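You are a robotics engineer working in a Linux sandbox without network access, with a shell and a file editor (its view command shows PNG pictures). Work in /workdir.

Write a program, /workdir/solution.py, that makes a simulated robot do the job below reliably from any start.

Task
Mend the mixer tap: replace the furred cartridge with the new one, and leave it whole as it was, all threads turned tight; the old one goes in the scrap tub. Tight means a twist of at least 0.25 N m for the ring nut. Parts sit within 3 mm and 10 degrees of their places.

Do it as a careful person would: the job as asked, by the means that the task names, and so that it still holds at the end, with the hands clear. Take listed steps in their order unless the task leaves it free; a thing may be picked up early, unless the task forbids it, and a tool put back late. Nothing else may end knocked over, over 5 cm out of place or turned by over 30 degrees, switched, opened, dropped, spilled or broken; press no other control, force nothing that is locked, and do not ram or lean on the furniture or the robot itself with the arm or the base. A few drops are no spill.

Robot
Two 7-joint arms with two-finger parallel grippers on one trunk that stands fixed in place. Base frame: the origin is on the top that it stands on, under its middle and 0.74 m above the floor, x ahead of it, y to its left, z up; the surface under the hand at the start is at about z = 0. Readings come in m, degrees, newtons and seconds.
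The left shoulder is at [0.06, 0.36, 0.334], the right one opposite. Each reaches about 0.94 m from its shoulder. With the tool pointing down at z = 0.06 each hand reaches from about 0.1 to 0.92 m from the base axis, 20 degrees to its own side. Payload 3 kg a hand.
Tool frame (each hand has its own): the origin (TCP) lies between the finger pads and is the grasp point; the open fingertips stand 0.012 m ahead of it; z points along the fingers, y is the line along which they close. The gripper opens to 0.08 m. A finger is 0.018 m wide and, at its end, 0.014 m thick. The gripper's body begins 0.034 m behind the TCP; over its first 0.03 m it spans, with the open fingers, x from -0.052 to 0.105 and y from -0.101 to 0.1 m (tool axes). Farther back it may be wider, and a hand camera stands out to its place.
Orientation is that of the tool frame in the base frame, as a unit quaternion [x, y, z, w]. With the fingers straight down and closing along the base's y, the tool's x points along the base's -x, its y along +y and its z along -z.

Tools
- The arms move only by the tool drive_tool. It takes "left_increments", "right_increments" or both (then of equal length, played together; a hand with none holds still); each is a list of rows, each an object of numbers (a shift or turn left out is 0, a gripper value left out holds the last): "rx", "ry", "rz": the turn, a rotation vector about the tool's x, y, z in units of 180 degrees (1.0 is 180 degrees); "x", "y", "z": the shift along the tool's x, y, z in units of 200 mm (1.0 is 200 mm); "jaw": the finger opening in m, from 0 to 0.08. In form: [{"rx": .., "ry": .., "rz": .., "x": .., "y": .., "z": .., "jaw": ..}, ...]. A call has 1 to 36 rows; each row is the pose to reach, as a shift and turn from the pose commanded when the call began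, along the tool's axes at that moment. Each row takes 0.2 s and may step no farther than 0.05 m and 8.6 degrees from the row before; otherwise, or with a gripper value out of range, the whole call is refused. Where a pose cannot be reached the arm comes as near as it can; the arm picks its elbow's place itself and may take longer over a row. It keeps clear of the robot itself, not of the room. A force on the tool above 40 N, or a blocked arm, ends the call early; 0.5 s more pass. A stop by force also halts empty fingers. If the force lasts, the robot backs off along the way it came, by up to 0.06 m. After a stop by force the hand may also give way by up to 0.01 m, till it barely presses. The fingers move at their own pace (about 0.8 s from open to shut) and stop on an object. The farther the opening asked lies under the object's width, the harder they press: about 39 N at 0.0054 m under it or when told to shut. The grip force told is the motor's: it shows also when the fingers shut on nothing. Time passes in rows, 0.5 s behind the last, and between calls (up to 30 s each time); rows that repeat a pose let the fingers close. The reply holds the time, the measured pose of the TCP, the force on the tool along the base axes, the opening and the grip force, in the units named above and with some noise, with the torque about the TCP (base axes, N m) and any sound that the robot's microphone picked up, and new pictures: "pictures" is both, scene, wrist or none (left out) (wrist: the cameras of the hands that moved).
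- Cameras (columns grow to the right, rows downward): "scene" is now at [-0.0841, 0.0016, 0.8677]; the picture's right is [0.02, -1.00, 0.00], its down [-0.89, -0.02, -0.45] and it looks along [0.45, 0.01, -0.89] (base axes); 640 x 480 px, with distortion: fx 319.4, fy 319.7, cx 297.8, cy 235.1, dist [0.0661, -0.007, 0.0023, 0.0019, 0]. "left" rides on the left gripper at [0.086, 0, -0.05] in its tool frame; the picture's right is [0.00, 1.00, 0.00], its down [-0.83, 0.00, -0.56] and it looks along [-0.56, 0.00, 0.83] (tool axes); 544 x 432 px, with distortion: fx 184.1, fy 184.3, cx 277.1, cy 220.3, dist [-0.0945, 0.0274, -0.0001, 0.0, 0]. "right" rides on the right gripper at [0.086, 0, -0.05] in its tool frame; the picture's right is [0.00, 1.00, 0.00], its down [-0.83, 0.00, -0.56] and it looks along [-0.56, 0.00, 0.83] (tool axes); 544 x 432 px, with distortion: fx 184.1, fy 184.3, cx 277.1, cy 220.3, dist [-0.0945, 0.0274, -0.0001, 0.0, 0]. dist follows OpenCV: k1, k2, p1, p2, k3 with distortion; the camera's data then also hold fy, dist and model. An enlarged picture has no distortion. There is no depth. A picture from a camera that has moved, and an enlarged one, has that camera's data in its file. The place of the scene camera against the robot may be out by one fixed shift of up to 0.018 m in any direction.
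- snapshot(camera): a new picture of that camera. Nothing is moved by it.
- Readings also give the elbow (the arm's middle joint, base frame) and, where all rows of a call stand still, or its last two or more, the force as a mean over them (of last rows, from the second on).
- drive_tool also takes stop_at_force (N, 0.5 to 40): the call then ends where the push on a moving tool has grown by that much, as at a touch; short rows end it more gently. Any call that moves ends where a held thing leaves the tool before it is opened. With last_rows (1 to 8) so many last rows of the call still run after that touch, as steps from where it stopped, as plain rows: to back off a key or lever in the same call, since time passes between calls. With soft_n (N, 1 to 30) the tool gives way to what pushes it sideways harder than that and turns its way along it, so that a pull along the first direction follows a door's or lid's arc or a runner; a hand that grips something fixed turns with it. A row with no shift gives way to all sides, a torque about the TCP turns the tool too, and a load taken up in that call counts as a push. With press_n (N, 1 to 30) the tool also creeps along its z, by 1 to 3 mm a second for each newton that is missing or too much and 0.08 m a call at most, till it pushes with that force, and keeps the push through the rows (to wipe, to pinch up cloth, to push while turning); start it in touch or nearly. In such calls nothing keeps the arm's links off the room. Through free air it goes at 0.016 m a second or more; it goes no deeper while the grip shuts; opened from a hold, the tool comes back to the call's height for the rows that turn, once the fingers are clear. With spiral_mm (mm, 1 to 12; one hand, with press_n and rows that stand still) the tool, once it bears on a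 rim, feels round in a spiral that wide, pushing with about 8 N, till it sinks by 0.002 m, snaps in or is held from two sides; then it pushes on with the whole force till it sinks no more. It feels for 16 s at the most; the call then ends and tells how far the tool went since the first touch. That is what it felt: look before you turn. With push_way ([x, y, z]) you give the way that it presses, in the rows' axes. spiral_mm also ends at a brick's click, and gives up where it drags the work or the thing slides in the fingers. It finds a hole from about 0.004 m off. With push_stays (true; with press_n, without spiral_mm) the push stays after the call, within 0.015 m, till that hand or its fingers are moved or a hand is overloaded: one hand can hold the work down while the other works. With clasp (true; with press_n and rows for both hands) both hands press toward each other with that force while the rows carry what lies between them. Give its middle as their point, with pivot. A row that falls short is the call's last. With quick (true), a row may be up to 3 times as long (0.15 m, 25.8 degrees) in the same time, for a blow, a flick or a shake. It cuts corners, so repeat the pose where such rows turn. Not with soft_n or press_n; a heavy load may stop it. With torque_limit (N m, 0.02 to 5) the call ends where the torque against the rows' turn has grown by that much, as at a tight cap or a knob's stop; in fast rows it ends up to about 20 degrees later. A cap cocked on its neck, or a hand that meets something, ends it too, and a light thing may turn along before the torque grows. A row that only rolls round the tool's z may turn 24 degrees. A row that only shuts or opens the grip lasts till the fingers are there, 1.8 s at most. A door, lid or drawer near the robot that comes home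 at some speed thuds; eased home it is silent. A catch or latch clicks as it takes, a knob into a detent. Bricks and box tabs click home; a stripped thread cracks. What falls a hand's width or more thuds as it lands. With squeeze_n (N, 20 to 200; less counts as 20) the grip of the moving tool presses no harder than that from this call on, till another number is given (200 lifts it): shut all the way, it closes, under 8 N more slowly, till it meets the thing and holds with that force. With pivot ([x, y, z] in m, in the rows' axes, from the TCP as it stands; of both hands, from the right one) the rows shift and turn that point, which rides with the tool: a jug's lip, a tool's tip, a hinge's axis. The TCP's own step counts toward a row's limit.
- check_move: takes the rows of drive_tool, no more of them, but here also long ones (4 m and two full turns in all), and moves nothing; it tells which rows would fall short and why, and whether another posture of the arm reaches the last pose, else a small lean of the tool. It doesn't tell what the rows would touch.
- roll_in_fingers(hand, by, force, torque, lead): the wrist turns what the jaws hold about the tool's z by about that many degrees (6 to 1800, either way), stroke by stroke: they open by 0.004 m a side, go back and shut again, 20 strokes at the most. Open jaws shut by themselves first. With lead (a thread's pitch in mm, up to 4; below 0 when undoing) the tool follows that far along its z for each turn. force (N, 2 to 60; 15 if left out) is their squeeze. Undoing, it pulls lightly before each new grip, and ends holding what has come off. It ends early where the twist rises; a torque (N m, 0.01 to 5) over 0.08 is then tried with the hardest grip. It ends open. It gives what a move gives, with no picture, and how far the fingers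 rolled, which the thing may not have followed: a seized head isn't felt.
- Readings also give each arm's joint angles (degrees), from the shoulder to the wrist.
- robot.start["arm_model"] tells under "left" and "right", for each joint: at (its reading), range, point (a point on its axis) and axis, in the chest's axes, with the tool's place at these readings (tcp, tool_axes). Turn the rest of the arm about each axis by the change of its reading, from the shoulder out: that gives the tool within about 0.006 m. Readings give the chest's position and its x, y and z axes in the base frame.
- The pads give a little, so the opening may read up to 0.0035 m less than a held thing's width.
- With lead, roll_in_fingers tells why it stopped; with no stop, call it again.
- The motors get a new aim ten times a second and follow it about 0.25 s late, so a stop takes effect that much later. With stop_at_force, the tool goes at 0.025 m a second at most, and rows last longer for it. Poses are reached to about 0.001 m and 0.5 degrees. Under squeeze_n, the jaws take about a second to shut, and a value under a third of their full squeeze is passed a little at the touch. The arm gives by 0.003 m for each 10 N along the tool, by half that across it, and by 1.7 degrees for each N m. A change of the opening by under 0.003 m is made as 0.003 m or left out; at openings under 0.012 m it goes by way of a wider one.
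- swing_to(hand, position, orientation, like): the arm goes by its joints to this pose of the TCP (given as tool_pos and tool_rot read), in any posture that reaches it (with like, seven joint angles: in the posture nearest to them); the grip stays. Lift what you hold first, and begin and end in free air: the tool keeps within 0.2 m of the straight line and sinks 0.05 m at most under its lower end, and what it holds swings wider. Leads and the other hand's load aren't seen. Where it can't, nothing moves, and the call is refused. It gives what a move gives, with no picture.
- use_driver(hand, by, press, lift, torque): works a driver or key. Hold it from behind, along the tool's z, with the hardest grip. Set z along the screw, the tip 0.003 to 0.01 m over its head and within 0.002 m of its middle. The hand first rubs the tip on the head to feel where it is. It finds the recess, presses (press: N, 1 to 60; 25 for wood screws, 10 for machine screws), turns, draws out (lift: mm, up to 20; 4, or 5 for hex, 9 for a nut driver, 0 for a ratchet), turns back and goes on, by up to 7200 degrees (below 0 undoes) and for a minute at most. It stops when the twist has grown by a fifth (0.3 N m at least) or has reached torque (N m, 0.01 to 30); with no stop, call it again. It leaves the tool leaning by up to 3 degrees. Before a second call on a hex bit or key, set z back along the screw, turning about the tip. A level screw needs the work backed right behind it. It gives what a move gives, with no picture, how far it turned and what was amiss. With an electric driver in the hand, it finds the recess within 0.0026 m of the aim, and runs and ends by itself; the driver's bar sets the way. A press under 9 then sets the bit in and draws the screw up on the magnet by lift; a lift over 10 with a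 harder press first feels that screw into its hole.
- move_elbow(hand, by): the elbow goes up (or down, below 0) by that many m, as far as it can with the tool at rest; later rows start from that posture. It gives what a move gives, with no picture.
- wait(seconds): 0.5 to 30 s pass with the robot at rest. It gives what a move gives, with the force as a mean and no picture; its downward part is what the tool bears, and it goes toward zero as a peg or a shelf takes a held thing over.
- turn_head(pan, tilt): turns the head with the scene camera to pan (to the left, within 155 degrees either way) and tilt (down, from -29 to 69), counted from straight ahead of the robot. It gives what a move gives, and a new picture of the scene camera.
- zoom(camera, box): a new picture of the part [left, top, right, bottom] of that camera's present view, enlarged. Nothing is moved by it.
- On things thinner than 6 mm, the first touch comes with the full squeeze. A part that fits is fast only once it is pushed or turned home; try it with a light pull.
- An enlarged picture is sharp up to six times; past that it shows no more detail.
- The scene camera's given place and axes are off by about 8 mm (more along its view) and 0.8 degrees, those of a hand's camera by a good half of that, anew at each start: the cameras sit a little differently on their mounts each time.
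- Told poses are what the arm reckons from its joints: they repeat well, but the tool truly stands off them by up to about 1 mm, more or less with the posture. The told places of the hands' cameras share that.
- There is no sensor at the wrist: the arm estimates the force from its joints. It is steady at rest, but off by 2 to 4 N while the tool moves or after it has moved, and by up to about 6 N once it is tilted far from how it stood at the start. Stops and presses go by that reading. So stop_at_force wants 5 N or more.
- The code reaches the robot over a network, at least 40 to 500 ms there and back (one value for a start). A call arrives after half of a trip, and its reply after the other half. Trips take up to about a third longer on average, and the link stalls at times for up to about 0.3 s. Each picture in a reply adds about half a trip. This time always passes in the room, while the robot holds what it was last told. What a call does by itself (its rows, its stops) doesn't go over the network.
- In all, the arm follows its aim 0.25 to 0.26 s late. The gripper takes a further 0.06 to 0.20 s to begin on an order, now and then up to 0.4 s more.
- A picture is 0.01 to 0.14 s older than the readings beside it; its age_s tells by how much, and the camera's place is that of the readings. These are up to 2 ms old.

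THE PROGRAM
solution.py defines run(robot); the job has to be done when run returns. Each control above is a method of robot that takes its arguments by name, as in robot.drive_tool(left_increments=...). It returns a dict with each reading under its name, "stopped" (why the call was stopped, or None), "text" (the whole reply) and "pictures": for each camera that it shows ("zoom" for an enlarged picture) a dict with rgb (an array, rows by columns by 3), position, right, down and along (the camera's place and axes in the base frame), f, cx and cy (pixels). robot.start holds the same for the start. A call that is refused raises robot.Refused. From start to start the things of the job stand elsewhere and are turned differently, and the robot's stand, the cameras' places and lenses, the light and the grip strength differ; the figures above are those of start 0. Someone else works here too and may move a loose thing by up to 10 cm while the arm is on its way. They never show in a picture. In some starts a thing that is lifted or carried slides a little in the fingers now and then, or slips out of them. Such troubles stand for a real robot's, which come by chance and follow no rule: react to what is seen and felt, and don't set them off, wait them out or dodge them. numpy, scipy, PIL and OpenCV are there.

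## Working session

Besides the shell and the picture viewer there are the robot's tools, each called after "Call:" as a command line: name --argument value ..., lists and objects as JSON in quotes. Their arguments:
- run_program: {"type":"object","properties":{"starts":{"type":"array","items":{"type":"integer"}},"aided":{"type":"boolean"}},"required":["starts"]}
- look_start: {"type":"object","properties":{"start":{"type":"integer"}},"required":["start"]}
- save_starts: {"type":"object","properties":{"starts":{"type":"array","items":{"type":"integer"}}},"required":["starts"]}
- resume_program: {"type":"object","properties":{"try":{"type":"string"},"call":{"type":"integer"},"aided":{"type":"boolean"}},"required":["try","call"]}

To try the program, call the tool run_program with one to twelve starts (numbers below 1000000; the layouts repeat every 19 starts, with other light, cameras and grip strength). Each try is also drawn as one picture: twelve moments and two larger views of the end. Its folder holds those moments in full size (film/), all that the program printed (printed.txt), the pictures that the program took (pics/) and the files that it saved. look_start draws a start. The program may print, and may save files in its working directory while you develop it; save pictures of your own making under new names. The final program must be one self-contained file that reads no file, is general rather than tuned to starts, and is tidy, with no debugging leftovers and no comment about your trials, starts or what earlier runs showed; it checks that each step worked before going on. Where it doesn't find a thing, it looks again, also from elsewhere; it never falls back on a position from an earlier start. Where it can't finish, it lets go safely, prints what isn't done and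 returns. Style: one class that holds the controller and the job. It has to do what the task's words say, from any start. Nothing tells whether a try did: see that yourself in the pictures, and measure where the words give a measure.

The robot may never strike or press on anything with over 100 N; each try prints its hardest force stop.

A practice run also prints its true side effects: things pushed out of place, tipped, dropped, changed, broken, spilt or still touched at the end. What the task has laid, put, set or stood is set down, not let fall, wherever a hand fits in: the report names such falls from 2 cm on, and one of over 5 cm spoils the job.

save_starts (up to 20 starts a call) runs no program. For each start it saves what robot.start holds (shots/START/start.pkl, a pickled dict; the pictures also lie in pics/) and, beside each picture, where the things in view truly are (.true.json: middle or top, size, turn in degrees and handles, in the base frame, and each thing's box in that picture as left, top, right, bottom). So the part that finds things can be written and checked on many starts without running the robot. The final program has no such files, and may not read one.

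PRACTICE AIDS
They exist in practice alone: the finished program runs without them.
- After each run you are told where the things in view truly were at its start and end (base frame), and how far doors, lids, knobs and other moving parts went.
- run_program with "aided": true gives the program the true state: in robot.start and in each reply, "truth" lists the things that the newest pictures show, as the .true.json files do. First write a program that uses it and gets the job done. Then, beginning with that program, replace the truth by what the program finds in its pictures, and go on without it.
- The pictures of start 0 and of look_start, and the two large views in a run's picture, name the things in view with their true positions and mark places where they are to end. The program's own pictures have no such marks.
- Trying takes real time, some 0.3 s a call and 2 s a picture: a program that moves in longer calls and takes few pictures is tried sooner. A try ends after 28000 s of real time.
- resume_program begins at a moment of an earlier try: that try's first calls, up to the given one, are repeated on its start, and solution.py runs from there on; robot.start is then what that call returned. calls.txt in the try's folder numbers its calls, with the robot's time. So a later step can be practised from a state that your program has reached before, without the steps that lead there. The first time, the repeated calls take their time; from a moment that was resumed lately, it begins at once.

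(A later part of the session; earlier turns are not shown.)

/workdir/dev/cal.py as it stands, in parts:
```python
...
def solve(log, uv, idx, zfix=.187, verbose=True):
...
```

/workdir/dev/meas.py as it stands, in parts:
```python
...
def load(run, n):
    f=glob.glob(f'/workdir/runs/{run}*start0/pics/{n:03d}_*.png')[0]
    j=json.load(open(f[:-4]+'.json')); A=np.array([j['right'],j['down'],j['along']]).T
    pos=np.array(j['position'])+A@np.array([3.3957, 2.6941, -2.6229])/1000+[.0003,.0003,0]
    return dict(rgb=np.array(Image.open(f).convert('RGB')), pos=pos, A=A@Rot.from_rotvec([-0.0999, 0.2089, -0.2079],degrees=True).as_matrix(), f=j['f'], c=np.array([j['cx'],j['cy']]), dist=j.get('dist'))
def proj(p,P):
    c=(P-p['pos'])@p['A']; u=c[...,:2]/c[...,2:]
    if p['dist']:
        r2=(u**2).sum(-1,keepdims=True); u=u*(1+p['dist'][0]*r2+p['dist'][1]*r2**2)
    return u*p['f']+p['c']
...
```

View /tmp/a.png

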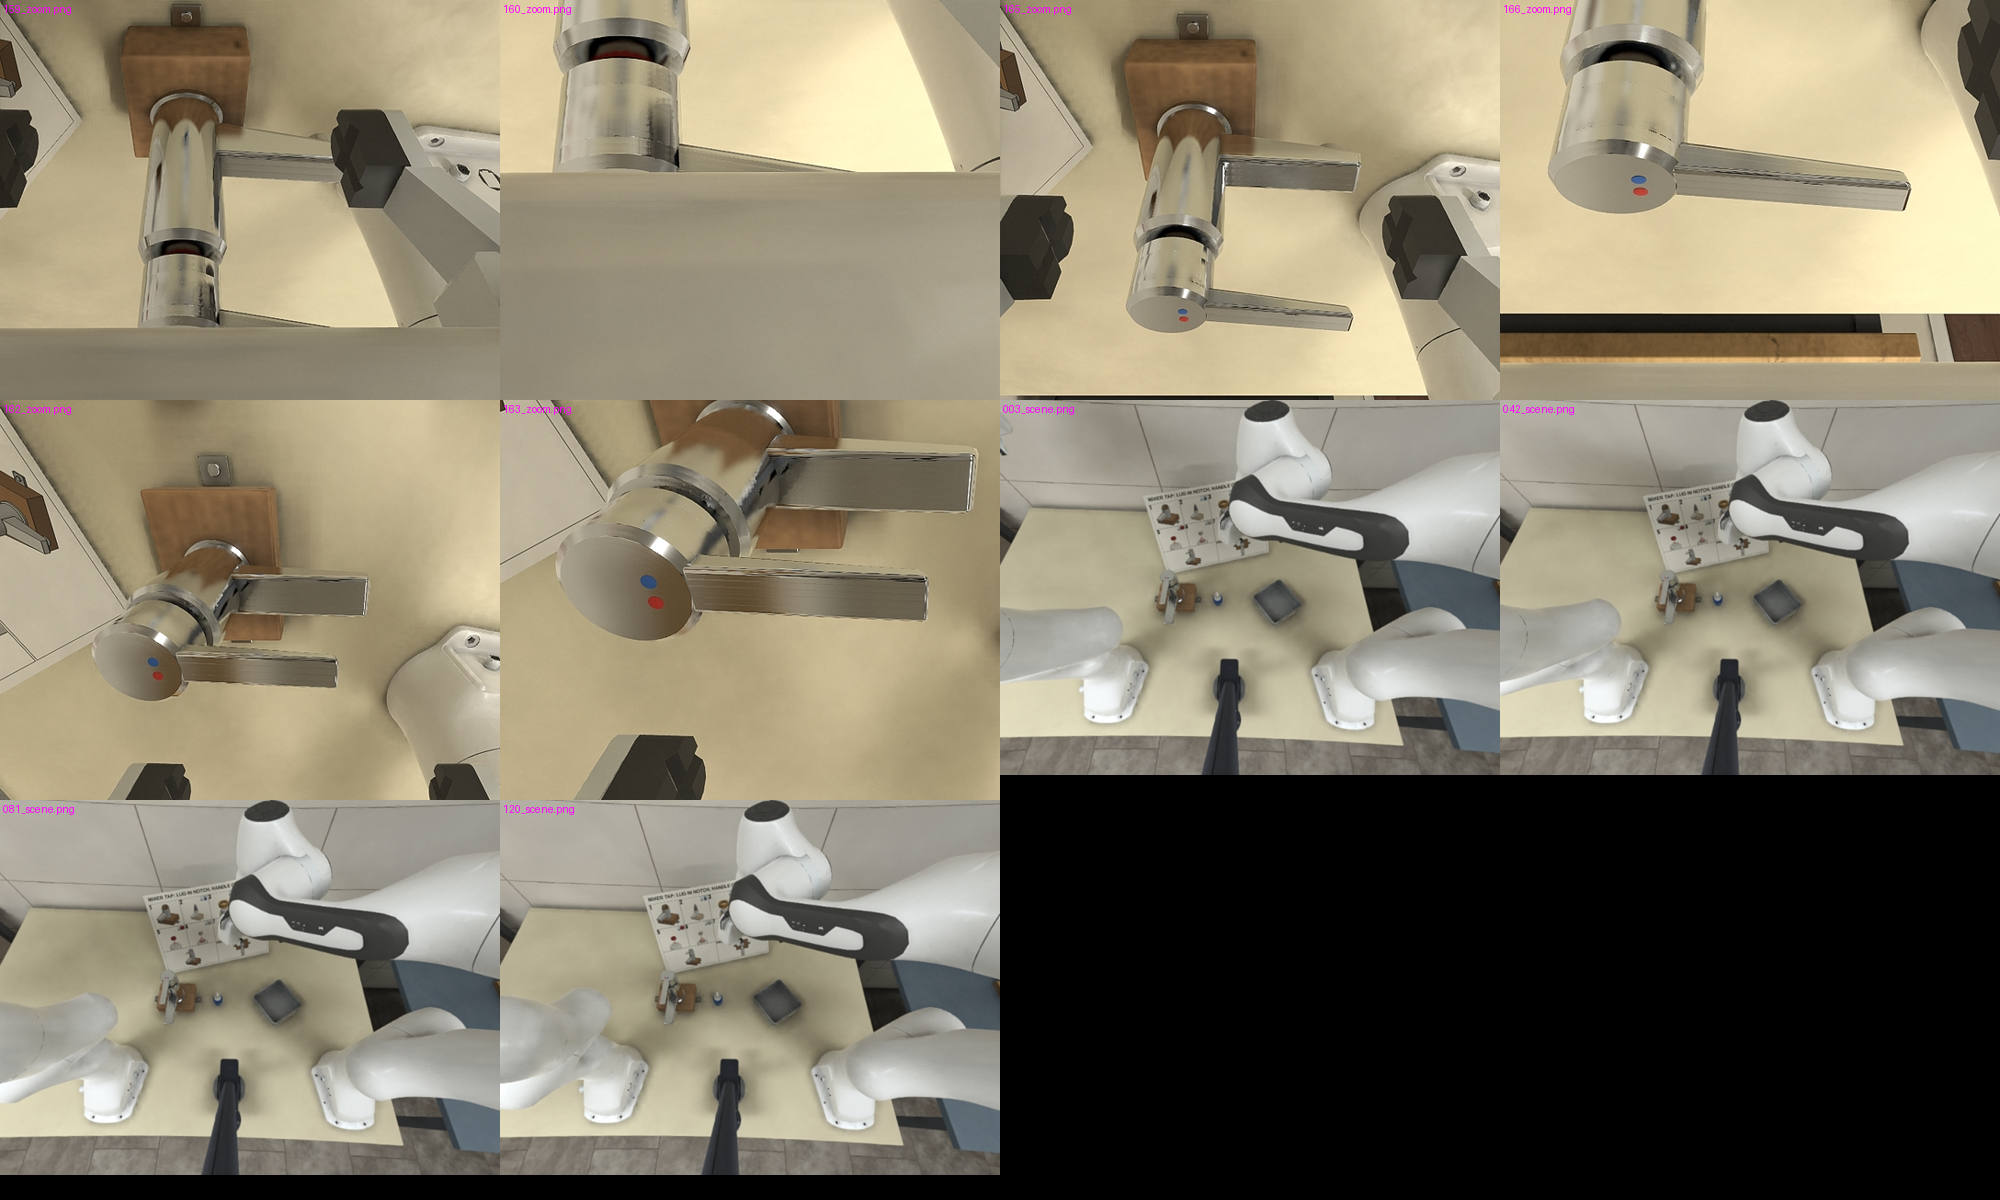

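```bash
cd /workdir; cat > dev/tri.py <<'E'
import sys; sys.path.insert(0,'/workdir/dev')
from meas import *
def ray(p,uv):
    d=p['A']@np.r_[(np.array(uv)-p['c'])/p['f'],1]; return d/np.linalg.norm(d)
def tri(obs):
    A=np.zeros((3,3)); b=np.zeros(3)
    for p,uv in obs:
        d=ray(p,uv); M=np.eye(3)-np.outer(d,d); A+=M; b+=M@p['pos']
    return np.linalg.solve(A,b)
def box(x0,x1,y0,y1,z0,z1,s0=0):
    c=np.array([[x,y,z+(s0 if x==x0 else 0)] for x in (x0,x1) for y in (y0,y1) for z in (z0,z1)],float)
    return [(c[i],c[j]) for i in range(8) for j in range(i) if bin(i^j).count('1')==1]
def draw(p,segs,T,sc=2):
    im=cv2.resize(p['rgb'],None,fx=sc,fy=sc,interpolation=cv2.INTER_CUBIC)
    for a,b in segs:
        u=((proj(p,np.array([a,b])/1000+T)+.5)*sc-.5)*16
        cv2.line(im,tuple(int(v) for v in u[0]),tuple(int(v) for v in u[1]),(0,255,0),1,cv2.LINE_AA,4)
    return im
if __name__=='__main__':
    T=np.array([.305,.2,0])
    ps=[load('016',165),load('016',166),load('017',162),load('017',163)]
    segs=box(-45,45,-60,60,0,30)+box(-11,11,-85,85,0,3)+box(-120,-25,-12,12,60,75,20)+box(-96,-20,-8,8,180,186,6)
    ims=[draw(p,segs,T) for p in ps]
    Image.fromarray(np.vstack([np.hstack([i[:860,:1080] for i in ims[:2]]),np.hstack([i[:860,:1080] for i in ims[2:]])])).save('/tmp/a.png')
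E
python3 dev/tri.py
```

```text
(no output)
```

View /tmp/a.png

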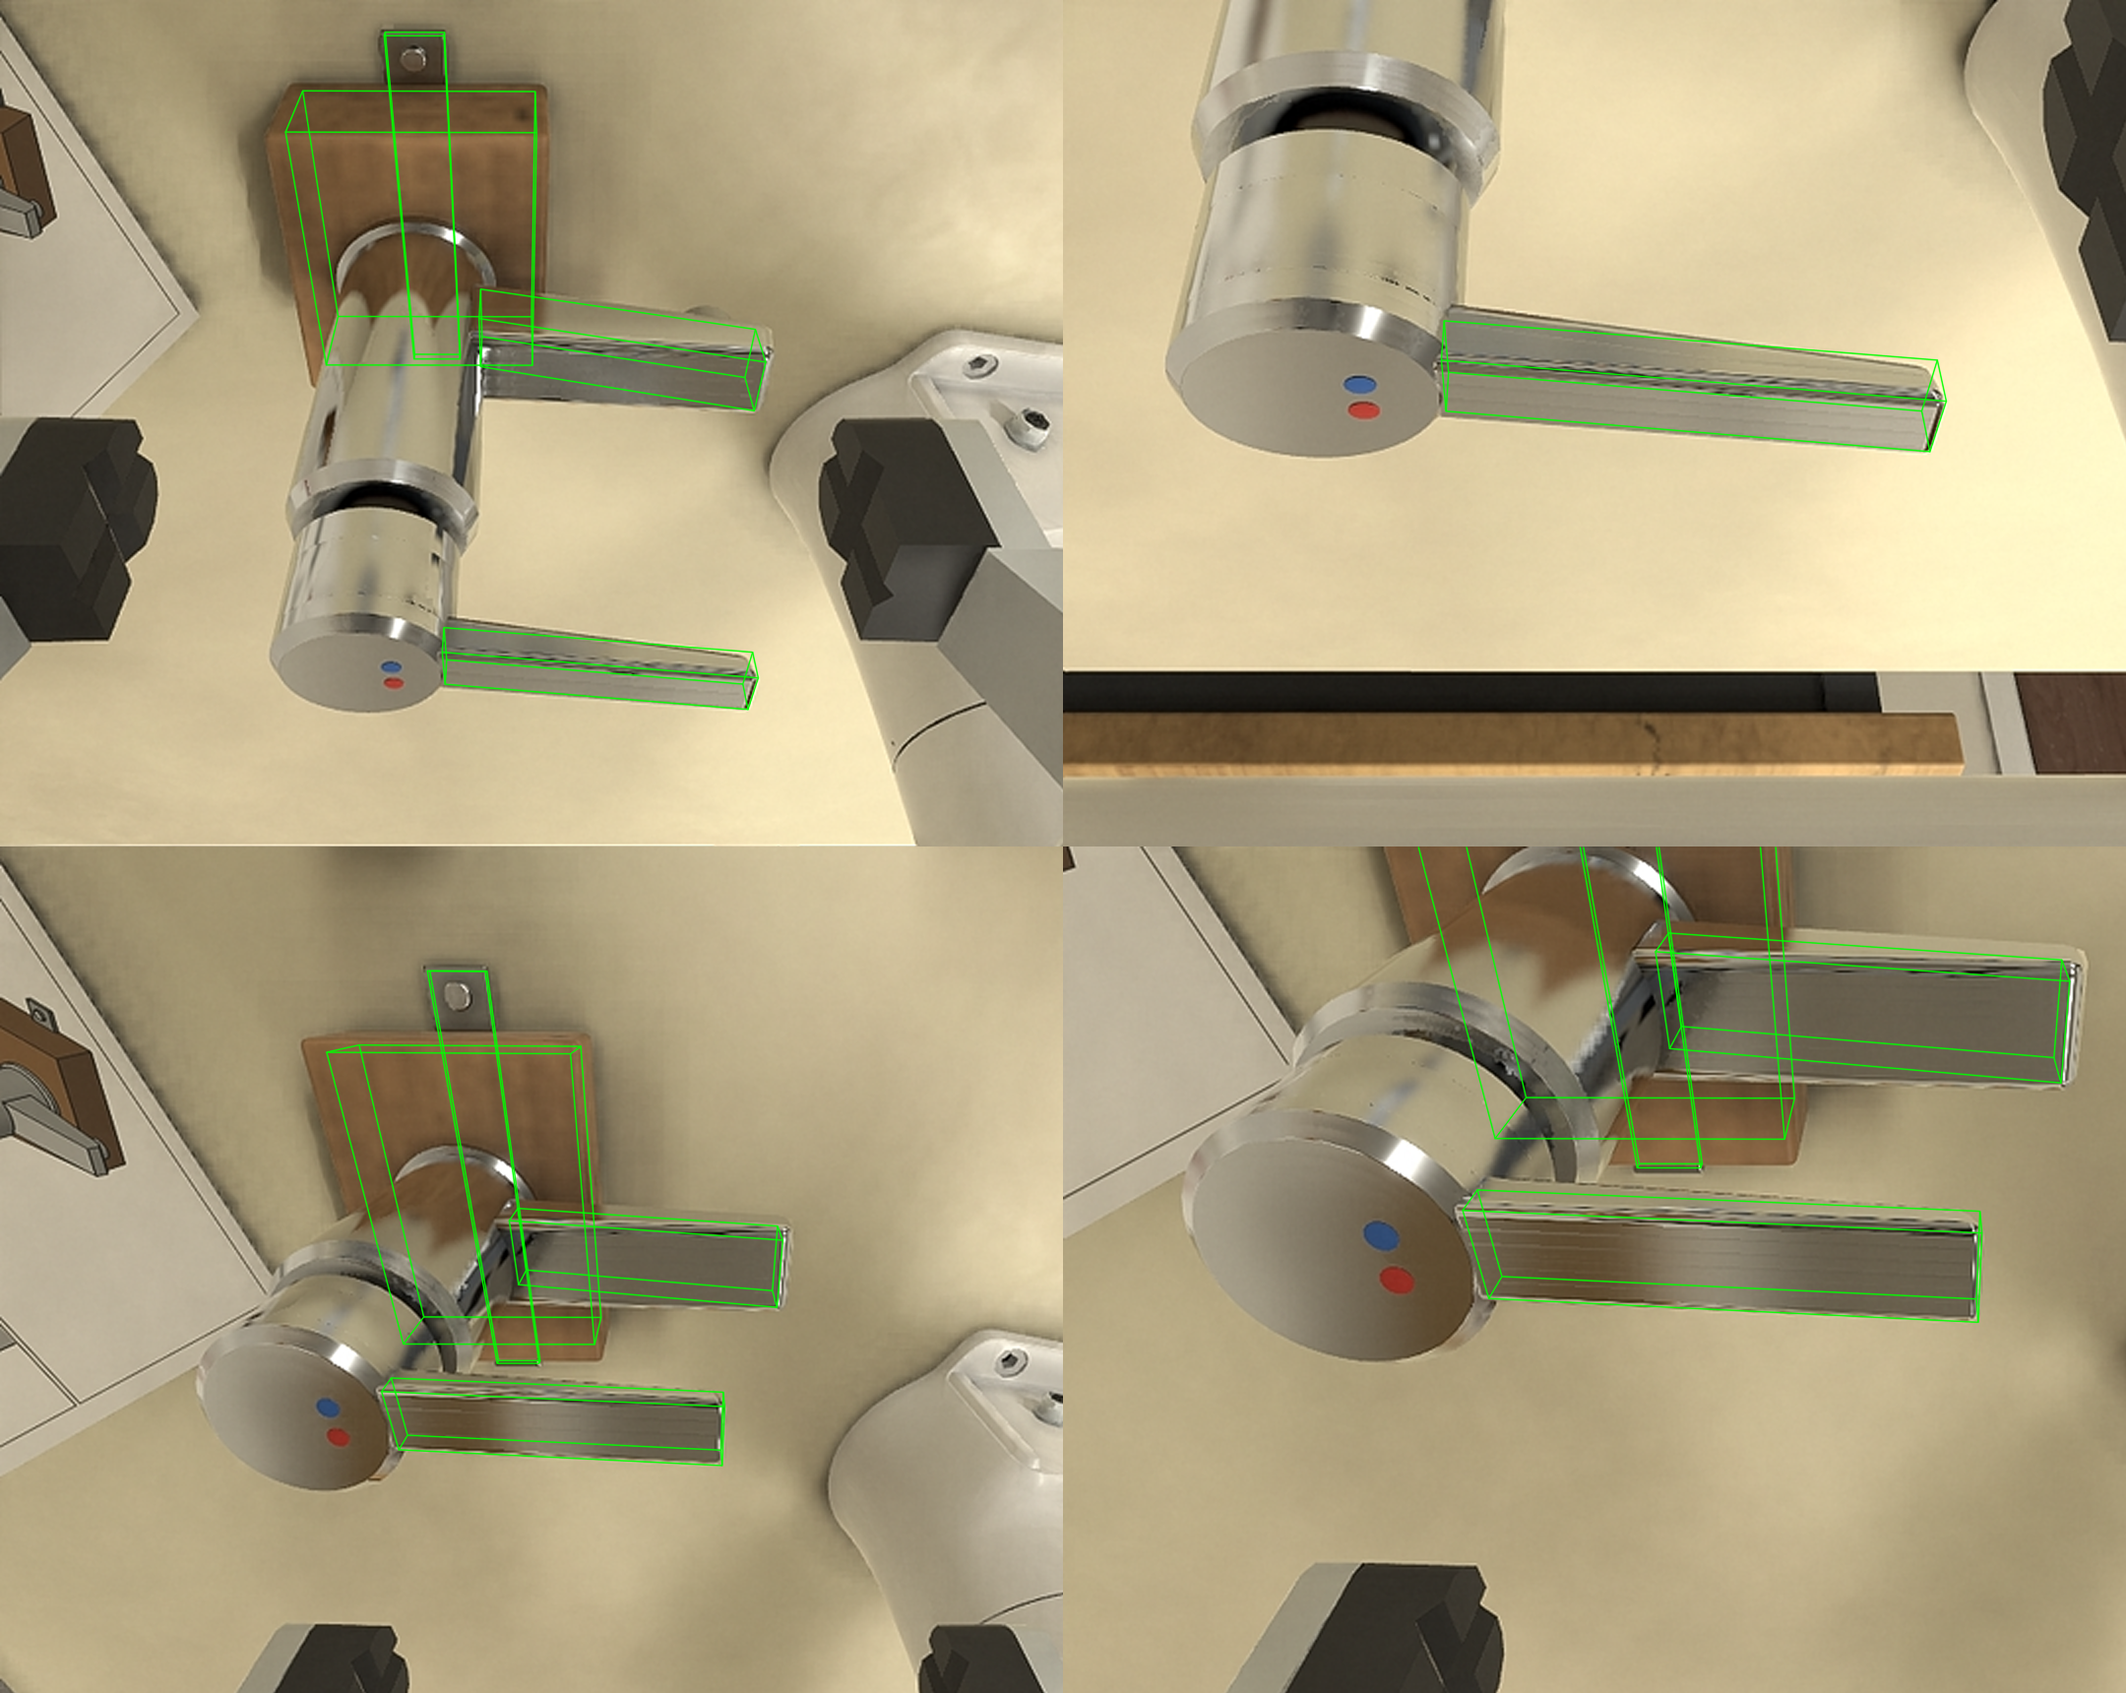

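```bash
mkdir -p /workdir/src; cd /workdir; cat > src/v1.py <<'E'
import cv2
import numpy as np
from scipy.optimize import least_squares
from scipy.spatial.transform import Rotation

SHOULDER = np.array([0.06, -0.36])
PARTS = {
    'handle': dict(seat=0.156, height=0.031, grip=0.020, width=0.0458, radius=0.023),
    'adapter': dict(seat=0.163, height=0.016, grip=0.016, width=0.0146, radius=0.0075),
    'ring': dict(seat=0.153, height=0.010, grip=0.013, width=0.0240, radius=0.0125),
    'dome': dict(seat=0.118, height=0.034, grip=0.025, width=0.0548, radius=0.028),
    'nut': dict(seat=0.127, height=0.0144, grip=0.015, width=0.0480, radius=0.0245),
    'old': dict(seat=0.095, height=0.079, grip=0.058, width=0.0238, radius=0.018),
    'new': dict(seat=0.095, height=0.079, grip=0.058, width=0.0238, radius=0.018),
}


def frame(position=(0, 0, 0), yaw=0.0, pitch=0.0):
    out = np.eye(4)
    out[:3, :3] = Rotation.from_euler('ZY', [yaw, pitch], degrees=True).as_matrix()
    out[:3, 3] = position
    return out


def tool_frame(pose):
    return frame(pose[:3], pose[3], 180 + pose[4])


def apply(matrix, points):
    return np.asarray(points) @ matrix[:3, :3].T + matrix[:3, 3]


def wrap(angle, period=360):
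    return (angle + period / 2) % period - period / 2


def yaw_of(matrix):
    return np.degrees(np.arctan2(-matrix[0, 1], matrix[1, 1]))


def bearing(position):
    return np.degrees(np.arctan2(position[1] - SHOULDER[1], position[0] - SHOULDER[0]))


def grid(*axes):
    return np.stack(np.meshgrid(*axes, indexing='ij'), -1).reshape(-1, len(axes))


def raised(pose, by):
    return np.asarray(pose) + [0, 0, by, 0, 0]


class TapMender:
    def __init__(self, robot):
        self.robot = robot
        self.now = dict(robot.start)
        self.where = {}
        self.on_tap = ['old', 'nut', 'dome', 'ring', 'adapter', 'handle']
        self.held = None
        self.grasp = None
        self.resync()

    # ---- readings
    def ask(self, control, **arguments):
        reply = getattr(self.robot, control)(**arguments)
        self.now.update({key: value for key, value in reply.items() if key.startswith(('right_', 'left_'))})
        return reply

    def tool(self, hand='right'):
        out = frame(self.now[hand + '_tool_pos'])
        out[:3, :3] = Rotation.from_quat(self.now[hand + '_tool_rot']).as_matrix()
        return out

    def pose_of(self, matrix, near=None):
        yaw = yaw_of(matrix)
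        along = frame(yaw=-yaw)[:3, :3] @ matrix[:3, 2]
        near = bearing(matrix[:3, 3]) + 58 if near is None else near
        return np.r_[matrix[:3, 3], near + wrap(yaw - near), np.degrees(np.arctan2(-along[0], -along[2]))]

    def resync(self):
        self.aim = self.tool()
        self.at = self.pose_of(self.aim, bearing(self.aim[:3, 3]) + 14 - self.now['right_joint angles'][6])

    # ---- motion
    @staticmethod
    def row(base, goal, jaw=None):
        step = np.linalg.inv(base) @ goal
        turn = Rotation.from_matrix(step[:3, :3]).as_rotvec() / np.pi
        row = dict(zip(('x', 'y', 'z', 'rx', 'ry', 'rz'), map(float, np.r_[step[:3, 3] / 0.2, turn])))
        return row if jaw is None else {**row, 'jaw': float(jaw)}

    @staticmethod
    def between(start, goals, step, turn):
        poses = []
        for goal in goals:
            change = np.asarray(goal) - start
            count = max(1, int(np.ceil(max(np.linalg.norm(change[:3]) / step, np.hypot(*change[3:]) / turn) - 1e-6)))
            poses += [start + change * (i + 1) / count for i in range(count)]
            start = poses[-1]
        return poses

    def drive(self, *goals, step=0.03, turn=8.0, rest=0, jaw=None, **how):
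        poses = self.between(self.at, goals, step, turn)
        poses += poses[-1:] * rest
        while poses:
            count = 1
            while count < min(36, len(poses)) and abs(poses[count][3] - self.at[3]) < 165:
                count += 1
            batch, poses = np.array(poses[:count]), poses[count:]
            rows = [self.row(self.aim, tool_frame(pose), jaw) for pose in batch]
            reply = self.ask('drive_tool', right_increments=rows, **how)
            if 'out of reach' in reply['text'] or 'passed its limit' in reply['text']:
                self.resync()
                raise RuntimeError('the arm was stopped on its way: ' + (reply['stopped'] or 'out of reach'))
            if reply['stopped'] or 'press_n' in how:
                if 'stop_at_force' in how and 'force' in reply['stopped']:
                    self.at[:3] = batch[-1, :2].tolist() + [self.tool()[2, 3]]
                    self.aim = tool_frame(self.at)
                else:
                    self.resync()
                return reply
            self.at = batch[-1]
            self.aim = tool_frame(self.at)
        return reply

    def jaws(self, opening, rest=0, **how):
        self.ask('drive_tool', right_increments=[{'jaw': float(opening)}] * (1 + rest), **how)
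        return self.now['right_gripper_width']

    def settle(self):
        goal = self.at.copy()
        for _ in range(4):
            error = self.tool()[:3, 3] - goal[:3]
            if np.linalg.norm(error[:2]) < 0.00035 and abs(error[2]) < 0.0007:
                break
            self.aim[:3, 3] += 0.7 * error
            self.drive(goal, rest=1)

    def reaches(self, goals, start=None):
        poses = self.between(self.at, goals, 1.0, 90)
        reply = self.ask('check_move', right_increments=[self.row(self.aim, tool_frame(pose)) for pose in poses])
        return 'every row is in reach' in reply['text']

    def park_left(self):
        start = self.tool('left')
        here = np.r_[start[:3, 3], yaw_of(start), 0]
        goal = np.array([0.36, 0.86, max(here[2], 0.48), 60, 0])
        poses = self.between(here, [np.r_[here[:2], goal[2], here[3:]], goal], 0.04, 8)
        self.ask('drive_tool', left_increments=[self.row(start, tool_frame(pose)) for pose in poses])

    # ---- clearance
    def obstacles(self, skip=()):
        boxes = []
        for name, place in self.where.items():
            if name in skip:
                continue
            if name == 'tap':
                sizes = [(-.052, .052, -.087, .087, .037), (-.124, 0, -.015, .015, .097), (-.028, .028, -.028, .028, .118)]
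            elif name == 'leaflet':
                sizes = [(-.0965 + .134 * i / 10, .1, -.21, .21, .265 * (i + 1) / 10) for i in range(10)]
            elif name == 'tub':
                sizes = [(-.066, -.056, -.066, .066, .04), (.056, .066, -.066, .066, .04),
                         (-.066, .066, -.066, -.056, .04), (-.066, .066, .056, .066, .04)]
            else:
                points = self.outline(name)
                place = frame(place[:3, 3] * [1, 1, 0], yaw_of(place))
                points = apply(np.linalg.inv(place) @ self.where[name], points)
                low, high = points.min(0), points.max(0)
                sizes = [(low[0], high[0], low[1], high[1], high[2])]
            boxes += [(np.linalg.inv(place), size) for size in sizes]
        return boxes

    @staticmethod
    def outline(name):
        part = PARTS[name]
        side = [-part['radius'], 0, part['radius']]
        points = grid(side, side, [0, part['height']])
        if name == 'handle':
            points = np.r_[points, grid(np.linspace(-.096, -.02, 8), [-.008, .008], [.022, .036])]
        return points

    def gap(self, poses, jaw, skip=(), load=None):
        half = jaw / 2
        fingers = np.array([(x, side * (half + out), z) for x in (-.009, 0, .009) for side in (-1, 1)
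                            for out, z in ((0, .012), (.007, .012), (.014, .012), (.02, -.005), (.027, -.02))])
        body = np.r_[grid(np.linspace(-.032, .032, 5), np.linspace(-.101, .101, 15), [-.034]),
                     grid(np.linspace(-.052, .105, 12), [-.025, 0, .025], [-.034]),
                     grid([-.052, .052, .105], [-.04, .04], [-.1]), grid([-.032, .032], [-.101, .101], [-.1]),
                     grid([-.065, 0, .065], [-.065, 0, .065], [-.14, -.24])]
        hand = np.r_[fingers, body] if load is None else np.r_[fingers, body, load]
        points = np.concatenate([apply(tool_frame(pose), hand) for pose in poses])
        least = 1.0
        for inverse, (x0, x1, y0, y1, top) in self.obstacles(skip):
            x, y, _ = apply(inverse, points).T
            out = np.stack([np.maximum(x0 - x, x - x1), np.maximum(y0 - y, y - y1), points[:, 2] - top])
            least = min(least, (np.linalg.norm(np.maximum(out, 0), axis=0) + np.minimum(out.max(0), 0)).min())
        return least

    def load(self):
        return apply(self.grasp, self.outline(self.held)) if self.held else None

    def route(self, goal, then=()):
        jaw, load = self.now['right_gripper_width'], self.load()
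        middle = [0.38, -0.08]
        for via in ([], [np.r_[middle, 0, self.at[3], 0], np.r_[middle, 0, goal[3], 0]]):
            level = np.array([self.at, *via, goal])
            for height in np.arange(max(self.at[2], goal[2]), 0.42, 0.015):
                level[:, 2] = height
                if self.gap(self.between(level[0], level, 0.015, 8), jaw, load=load) > 0.015:
                    if self.reaches([*level, goal, *then]):
                        return [*level, goal]
                    break
        return None

    def travel(self, goal, jaw=None):
        way = self.route(goal)
        if way is None:
            raise RuntimeError(f'no free way to {np.round(goal, 3)}')
        return self.drive(*way, jaw=jaw)
E
cat > src/aid1.py <<'E'

import pickle, time
np.set_printoptions(precision=4, suppress=True, linewidth=200)
NAMES = {'new cartridge':'new','furred cartridge':'old','ring nut':'nut','dome cover':'dome','hot stop ring':'ring','stem adapter':'adapter','mixer handle':'handle','scrap tub':'tub','leaflet':'leaflet'}
OFF = {'handle':(-.0365,0,.018),'new':(-.0013,0,.0395),'old':(-.0013,0,.0395)}
class Slip(Exception): pass
class Aided(TapMender):
    def __init__(self, robot):
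        self.truth={}; self.log=[]; self.t=0
        super().__init__(robot)
        self.note(robot.start)
    def note(self, r):
        self.t=r.get('time_s',self.t)
        self.seen=[NAMES[t['name']] for t in r.get('truth') or []]
        for t in r.get('truth') or []: self.truth[NAMES[t['name']]]=t
    def ask(self, control, **kw):
        r=super().ask(control, **kw); self.note(r)
        extra=[x for x in r["text"].split("\n") if not x.startswith(("right joints allow","left joints allow",'left_','right_','chest','head pan','time_s','every row'))]
        if extra and control not in ('zoom','snapshot'): print('     ',self.t,control,[e.replace("; the commanded pose now lies on the row's line, as far along as the tool got",'').replace('the force on the tool changed by as much as was asked','force')[:230] for e in extra], 'z',self.now['right_tool_pos'][2],'F',self.now['right_wrist_force'],'w',self.now['right_gripper_width'])
        if control=='drive_tool' and self.held and r['stopped'] and 'force' not in r['stopped']: self.slipped=True; self.resync(); raise Slip
        return r
    def true(self, name):
        t=self.truth[name]
        if name=='tub': return frame((t.get('top') or t['centre'])[:2]+[0], t['yaw']+90)
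        if name=='leaflet': return frame(t['centre'][:2]+[0], t['yaw']+90)
        return frame(t['centre'], t['yaw']+90)@frame(-np.array(OFF.get(name,(0,0,PARTS[name]['height']/2))))
    def keep(self, tag, pic):
        d={k:v for k,v in pic.items() if k!='rgb'}
        d['png']=cv2.imencode('.png',pic['rgb'])[1].tobytes()
        self.log.append(dict(tag=tag,pic=d,tool=self.tool(),jaw=self.now['right_gripper_width'],truth={k:self.truth[k] for k in self.seen},t=self.t))
    def wide(self, tag, cam='right'):
        self.keep(tag, self.ask('snapshot',camera=cam)['pictures'][cam])
    def close(self, tag, P, half):
        p=self.robot.start['pictures']['right']
        A=np.array([[0,1,0],[-.828,0,-.5607],[-.5607,0,.828]])
        c=A@(apply(np.linalg.inv(self.tool()),P)-[.086,0,-.05]); u=c[:2]/c[2]; r2=u@u
        u=u*(1+p['dist'][0]*r2+p['dist'][1]*r2*r2)*p['f']+[p['cx'],p['cy']]
        hw=max(half*p['f']/c[2],36)
        box=[int(np.clip(b,0,m)) for b,m in zip([u[0]-hw*1.26,u[1]-hw,u[0]+hw*1.26,u[1]+hw],(544,432,544,432))]
        self.keep(tag,self.ask('zoom',camera='right',box=box)['pictures']['zoom'])
    def look(self, tag, name):
        part=PARTS[name]
        self.close(tag+' '+name, apply(self.where[name],(-.02 if name=='handle' else 0,0,part['height']/2)), {'handle':.065,'new':.05,'old':.05}.get(name,part['radius']+.018))
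        if name not in self.seen: self.wide(tag+'-wide '+name)
        if name not in self.seen: print('   not seen',name); return False
        W=self.true(name); d=np.linalg.norm(W[:3,3]-self.where[name][:3,3])
        if d>.0025 or self.truth[name]['tilt']>2 or abs(wrap(yaw_of(W)-yaw_of(self.where[name])))>4:
            print(f'   !! {tag} {name} off by {d*1000:.0f} mm', self.where[name][:3,3], round(yaw_of(self.where[name])), '->', W[:3,3], round(yaw_of(W)), 'tilt', self.truth[name]['tilt'])
            self.where[name]=W
            return d<.005
        return True
    def in_hand(self, tag):
        name=self.held; part=PARTS[name]
        self.close(tag+' '+name, apply(self.tool()@self.grasp,(0,0,part['height']/2)), {'handle':.05,'new':.05,'old':.05}.get(name,part['radius']+.014))
        G=np.linalg.inv(self.tool())@self.true(name); d=G[:3,3]-self.grasp[:3,3]; tilt=self.truth[name]['tilt']
        if np.linalg.norm(d)>.0015 or tilt>1:
            print(f'   !! {tag} {name} in hand shifted', (d*1000).round(1), 'tilt', tilt, 'yaw', round(wrap(yaw_of(self.true(name))-yaw_of(self.tool()@self.grasp))),'w',self.now['right_gripper_width'],'g',self.now['right_grasp_force'])
            self.grasp[:3,3]=G[:3,3]
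    def grasp_pose(self, name, place, yaw, lean):
        z=max(place[2,3]+PARTS[name]['grip'], place[2,3]+.001+.012*np.cos(np.radians(lean))+.009*abs(np.sin(np.radians(lean))))
        return self.pose_of(tool_frame([*place[:2,3],z,yaw,lean]))
    def opening(self,name): return min(.08,PARTS[name]['width']+.024)
    def options(self, name, place):
        turns={'adapter':[0,90,-90,180],'handle':[0,20,-20,40,-40,180]}.get(name,[0,15,-15,30,-30,45,-45,60,-60,75,-75,90,-90,105,-105,120,-120,135,-135,150,-150,165,-165,180])
        out=[]
        for lean in (0,15,30):
            for t in turns:
                pose=self.grasp_pose(name,place,yaw_of(place)+t,lean)
                a=pose[3]-bearing(pose)
                if not -88<a<205: continue
                if np.hypot(*(apply(tool_frame(pose),(0,0,-.21))[:2]-SHOULDER))<.265: continue
                g=self.gap([pose],self.opening(name),skip=[name]+(self.on_tap if name in self.on_tap else []))
                if g>.008: out.append((abs(t)+3*lean+2000*max(0,.025-g),pose))
        return [p for _,p in sorted(out,key=lambda o:o[0])]
    def pick(self, name, onward=None):
        for _ in range(4):
            for pose in self.options(name,self.where[name]):
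                if onward is not None and not onward(np.linalg.inv(tool_frame(pose))@self.where[name]): continue
                hover=raised(pose,PARTS[name]['height']-PARTS[name]['grip']+.04)
                way=self.route(hover,[pose])
                if way: break
            else: raise RuntimeError('no grasp '+name)
            print(f'{self.t} pick {name} {pose}')
            self.drive(*way,jaw=self.opening(name))
            if self.look('hover',name):
                pose=self.grasp_pose(name,self.where[name],pose[3],pose[4])
                self.drive(raised(pose,.01),step=.015); self.settle()
                self.drive(pose,step=.005,stop_at_force=8)
                w=self.jaws(0,1)
                if abs(w-PARTS[name]['width'])<.003: break
                print('   !! grip width',w); self.jaws(self.opening(name)); self.drive(hover); self.look('missed',name)
        else: raise RuntimeError('cannot pick '+name)
        self.held=name; self.grasp=np.linalg.inv(tool_frame(self.at))@self.where.pop(name)
        if name in self.on_tap: self.on_tap.remove(name)
        self.in_hand('gripped')
    def carry_pose(self, place, grasp=None):
        return self.pose_of(place@np.linalg.inv(self.grasp if grasp is None else grasp))
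    def free_spot(self, name, grasp):
        best=[]
        for x,y in grid(np.arange(.2,.62,.02),np.arange(-.44,.12,.02)):
            r=np.hypot(x-SHOULDER[0],y-SHOULDER[1])
            if not .34<r<.66: continue
            place=frame((x,y,0),yaw_of(self.where['tap']))
            near=min([np.hypot(*(w[:2,3]-[x,y])) for n,w in self.where.items() if n in PARTS])
            if near<.085 or np.hypot(*(self.where['tub'][:2,3]-[x,y]))<.12: continue
            best.append((np.hypot(*(self.where['tap'][:2,3]-[x,y])),place))
        for _,place in sorted(best,key=lambda b:b[0]):
            if self.gap([self.carry_pose(place,grasp)],.08,load=apply(grasp,self.outline(name)))>.04: return place
        raise RuntimeError('no spot')
    def release(self, name, tag):
        self.where[name]=tool_frame(self.at)@self.grasp; self.held=None
        self.jaws(self.opening(name))
        self.drive(raised(self.at,PARTS[name]['height']-PARTS[name]['grip']+.04),step=.015)
        self.look(tag,name)
    def put(self, place):
        name=self.held
        self.travel(raised(self.carry_pose(place),.03))
        self.in_hand('carried')
        pose=self.carry_pose(place)
        self.drive(raised(pose,.008),step=.01)
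        self.drive(raised(pose,-.005),step=.002,stop_at_force=5)
        self.release(name,'put')
    def tub_place(self, grasp):
        return frame(self.where['tub'][:3,3]+[0,0,.004],0)
    def unscrew(self):
        r=self.ask('roll_in_fingers',hand='right',by=-1440,force=30,lead=-1.5); self.resync()
        if 'still held' not in r['text']: raise RuntimeError('nut not off')
        self.at[4]=0
        self.grasp=np.linalg.inv(tool_frame(self.at))@frame(np.r_[self.where['tap'][:2,3],self.at[2]-.015],self.at[3])
        self.in_hand('unscrewed')
    def lift(self, name):
        self.drive(raised(self.at,.012),step=.003)
        top=max([PARTS[n]['seat']+PARTS[n]['height'] for n in self.on_tap]+[.135])
        foot=(tool_frame(self.at)@self.grasp)[2,3]
        self.drive(raised(self.at,top+.015-foot),step=.01)
        self.in_hand('lifted')
    def after_slip(self):
        name=self.held; self.held=None
        print('   !!!! SLIP',name,'at',self.at, self.now['right_gripper_width'])
        self.ask('wait',seconds=2)
        self.wide('slip '+name); self.wide('slip-scene '+name,'scene')
        if name not in self.seen:
            self.travel(self.pose_of(tool_frame([.45,-.4,.4,0,0]))); self.wide('slip-scene2 '+name,'scene')
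        print('   truth',self.truth[name], name in self.seen)
        self.where[name]=self.true(name)
        if self.truth[name]['tilt']>5 or self.where[name][2,3]>.01: raise RuntimeError('fallen '+name)
    def strip(self, name):
        try:
            def fits(g):
                for yaw in (0,30,60,90,-30,120):
                    pose=self.carry_pose(frame(self.where['tub'][:3,3]+[0,0,.004],yaw),g)
                    if np.hypot(*(apply(tool_frame(pose),(0,0,-.21))[:2]-SHOULDER))>.27 and self.gap([pose],.05)>.006 and self.route(raised(pose,.06),[pose]):
                        self.bin=frame(self.where['tub'][:3,3]+[0,0,.004],yaw); return True
            self.pick(name, fits if name=='old' else None)
            if name=='nut': self.unscrew()
            self.lift(name)
            if name=='old':
                self.travel(raised(self.carry_pose(self.bin),.08)); self.wide('tub'); W=self.true('tub')
                if np.linalg.norm(W[:2,3]-self.where['tub'][:2,3])>.003: print('   !! tub moved',W[:3,3]); self.where['tub']=W; self.bin[:2,3]=W[:2,3]
                self.put(self.bin)
            else: self.put(self.free_spot(name,self.grasp))
        except Slip:
            self.after_slip()
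    def seat(self,name): return self.where['tap']@frame((0,0,PARTS[name]['seat']))
    def fit(self, name):
        for _ in range(4):
            try:
                self.pick(name)
                self.drive(raised(self.at,.02),step=.01); self.in_hand('picked')
                pose=self.carry_pose(self.seat(name))
                if name=='new' and (abs(wrap(pose[3]-yaw_of(self.where['tap'])))>31 or abs(pose[4])>1):
                    print('   restage')
                    place=self.free_spot(name,np.linalg.inv(tool_frame([0,0,.058,0,0])))
                    for t in (0,30,-30,60,-60,90,-90):
                        p=self.carry_pose(place@frame(yaw=t))
                        if self.gap([p],.05)>.01 and self.route(raised(p,.03),[p]): break
                    self.put(place@frame(yaw=t)); continue
                top=max([PARTS[n]['seat']+PARTS[n]['height'] for n in self.on_tap]+[.135])
                up=top+.012-PARTS[name]['seat']
                self.travel(raised(pose,up)); self.in_hand('over')
                pose=self.carry_pose(self.seat(name))
                self.drive(raised(pose,up-.008),step=.005); self.settle()
                self.drive(raised(pose,-.004),step=.003,stop_at_force=8)
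                print(f'   {name} touch at {(self.tool()[2,3]-pose[2])*1000:.1f} mm over seat; lateral',((self.tool()[:2,3]-pose[:2])*1000).round(1))
                if name=='nut':
                    self.held=None
                    self.ask('roll_in_fingers',hand='right',by=1440,force=30,lead=1.5,torque=.4); self.resync()
                    self.on_tap.append(name); self.where[name]=self.seat(name)
                    self.drive(np.r_[pose[:2],self.at[2],self.at[3],0],jaw=.08); self.drive(raised(self.at,.06),step=.015); self.drive(np.r_[self.at[:3],0,0]); self.look('fitted',name); return
                if name in ('dome','adapter','handle'):
                    self.drive(self.at,rest=8,press_n=25)
                    print(f'   {name} pressed to {(self.tool()[2,3]-pose[2])*1000:.1f} mm', self.now['right_wrist_force'])
                    self.drive(raised(self.at,.003),step=.002)
                self.on_tap.append(name); self.release(name,'fitted'); 
                print('   ',name,self.truth[name]['centre'],self.truth[name]['foot_top_z'],self.truth[name]['yaw'],self.truth[name]['tilt'])
                self.where[name]=self.seat(name)
                return
            except Slip:
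                self.after_slip()
    def job(self):
        tap=self.true('dome'); tap[2,3]=0; tap[:2,3]=tap[:2,3].round(3)
        self.where['tap']=tap
        for n in self.on_tap: self.where[n]=self.seat(n)
        self.park_left()
        self.drive(np.r_[self.at[:2],max(self.at[2],.4),self.at[3:]],[.5,-.45,.42,0,0])
        self.wide('survey','scene')
        self.keep('survey-zoom',self.ask('zoom',camera='scene',box=[140,100,460,340])['pictures']['zoom'])
        for n in ('leaflet','tub'): self.where[n]=self.true(n)
        for k,p in enumerate([[.36,-.2,.36,0,0],[.38,.08,.36,0,0]]):
            self.travel(np.array(p,float)); self.wide('survey%d'%k)
        self.where['new']=self.true('new')
        for off,z,yaw in [((0,0),.27,0),((0,0),.215,0),((.06,0),.23,0),((0,0),.215,90),((.06,0),.23,90),((0,0),.215,180),((0,0),.27,180)]:
            goal=np.r_[apply(frame(tap[:3,3],yaw),[*off,z]),yaw,0]
            way=self.route(goal)
            if way is None: print('   calib view out',off,z,yaw); continue
            self.drive(*way,rest=1); self.close('calib',apply(tap,(-.005,0,.187)),.035)
        for n in ('handle','adapter','ring','dome','nut','old'): self.strip(n)
        for n in ('new','nut','dome','ring','adapter','handle'): self.fit(n)
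        self.drive(raised(self.at,.05))

def run(robot):
    a=Aided(robot)
    try: a.job(); print('DONE')
    except RuntimeError as e: print('FAILED',e)
    finally: pickle.dump(a.log,open('log.pkl','wb'))
E
cat src/v1.py src/aid1.py > solution.py; python3 -c "import solution"
```

```text
(no output)
```

Call:
run_program --starts '[0]' --aided true

```text
start 0: the program ran to its end; ended at 9 s after 4 calls; force stops 0; side effects: none; picture: runs/018_start0/film.png
truly, at the start (base frame, m): new cartridge middle [0.297, 0.049, 0.04], turned -61.0 degrees; dome cover middle [0.305, 0.2, 0.135], turned -90.0 degrees; mixer handle middle [0.268, 0.2, 0.174], turned -90.0 degrees; scrap tub top [0.294, -0.166, 0.004], turned -54.0 degrees; leaflet middle [0.561, 0.079, 0.133], turned -74.0 degrees
truly, at the end (base frame, m): new cartridge middle [0.297, 0.049, 0.04], turned -61.0 degrees; dome cover middle [0.305, 0.2, 0.135], turned -90.0 degrees; mixer handle middle [0.268, 0.2, 0.174], turned -90.0 degrees; scrap tub top [0.294, -0.166, 0.004], turned -54.0 degrees
FAILED no free way to [ 0.36 -0.2   0.36  0.    0.  ]
```

```bash
cd /workdir; sed -i 's/for height in np.arange(max(self.at\[2\], goal\[2\]), 0.42, 0.015):/for height in max(self.at[2], goal[2]) + np.arange(0, 0.4, 0.015):/' src/v1.py; cat src/v1.py src/aid1.py > solution.py
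```

```text
(no output)
```

Call:
run_program --starts '[0]' --aided true

```text
start 0: the program ran to its end; ended at 105 s after 82 calls; force stops 0; side effects: mx stop is still touched; picture: runs/019_start0/film.png
truly, at the start (base frame, m): new cartridge middle [0.297, 0.049, 0.04], turned -61.0 degrees; dome cover middle [0.305, 0.2, 0.135], turned -90.0 degrees; mixer handle middle [0.268, 0.2, 0.174], turned -90.0 degrees; scrap tub top [0.294, -0.166, 0.004], turned -54.0 degrees; leaflet middle [0.561, 0.079, 0.133], turned -74.0 degrees
truly, at the end (base frame, m): new cartridge middle [0.297, 0.049, 0.04], turned -61.0 degrees; hot stop ring middle [0.305, 0.2, 0.194], turned -90.0 degrees; stem adapter middle [0.56, -0.38, 0.008], turned -90.0 degrees; ring nut middle [0.305, 0.2, 0.134], turned -90.0 degrees; dome cover middle [0.305, 0.2, 0.135], turned -90.0 degrees; mixer handle middle [0.423, -0.28, 0.018], turned -90.0 degrees; furred cartridge middle [0.303, 0.2, 0.134], turned -90.0 degrees; scrap tub top [0.294, -0.166, 0.004], turned -54.0 degrees; leaflet middle [0.561, 0.079, 0.133], turned -74.0 degrees; scrap tub middle [0.294, -0.166, 0.02], turned -54.0 degrees
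34.5 pick handle [ 0.305  0.2    0.176  0.    -0.   ]
      48.3 drive_tool ['heard: pop'] z 0.1877 F [1.9, 0.3, -1.9] w 0.0458
      59.1 drive_tool ['stopped in row 6 (right hand): force'] z 0.0202 F [0.4, 0.1, 2.0] w 0.046
61.8 pick adapter [ 0.305  0.2    0.179  0.    -0.   ]
      84.7 drive_tool ['stopped in row 7 (right hand): force'] z 0.0162 F [0.7, 0.2, 2.3] w 0.0146
87.2 pick ring [ 0.305  0.2    0.166  0.    -0.   ]
FAILED no spot
```

```bash
cd /workdir; python3 - <<'E'
s=open('src/v1.py').read()
s=s.replace("""        points = np.concatenate([apply(tool_frame(pose), hand) for pose in poses])
        least = 1.0
""","""        return self.room(np.concatenate([apply(tool_frame(pose), hand) for pose in poses]), skip)

    def room(self, points, skip=()):
        least = 1.0
""")
open('src/v1.py','w').write(s)
s=open('src/aid1.py').read()
s=s.replace("""        for _,place in sorted(best,key=lambda b:b[0]):
            if self.gap([self.carry_pose(place,grasp)],.08,load=apply(grasp,self.outline(name)))>.04: return place
""","""        for need in (.045,.03,.02):
          for _,place in sorted(best,key=lambda b:b[0]):
            pose=self.carry_pose(place,grasp)
            if self.room(apply(place,self.outline(name)*[1,1,0]))>need and self.gap([pose],.08)>.006 and self.gap([pose],.08,skip=[n for n in self.where if n not in ('tap','leaflet','new')])>need-.01: return place
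""")
open('src/aid1.py','w').write(s)
E
cat src/v1.py src/aid1.py > solution.py
```

```text
(no output)
```

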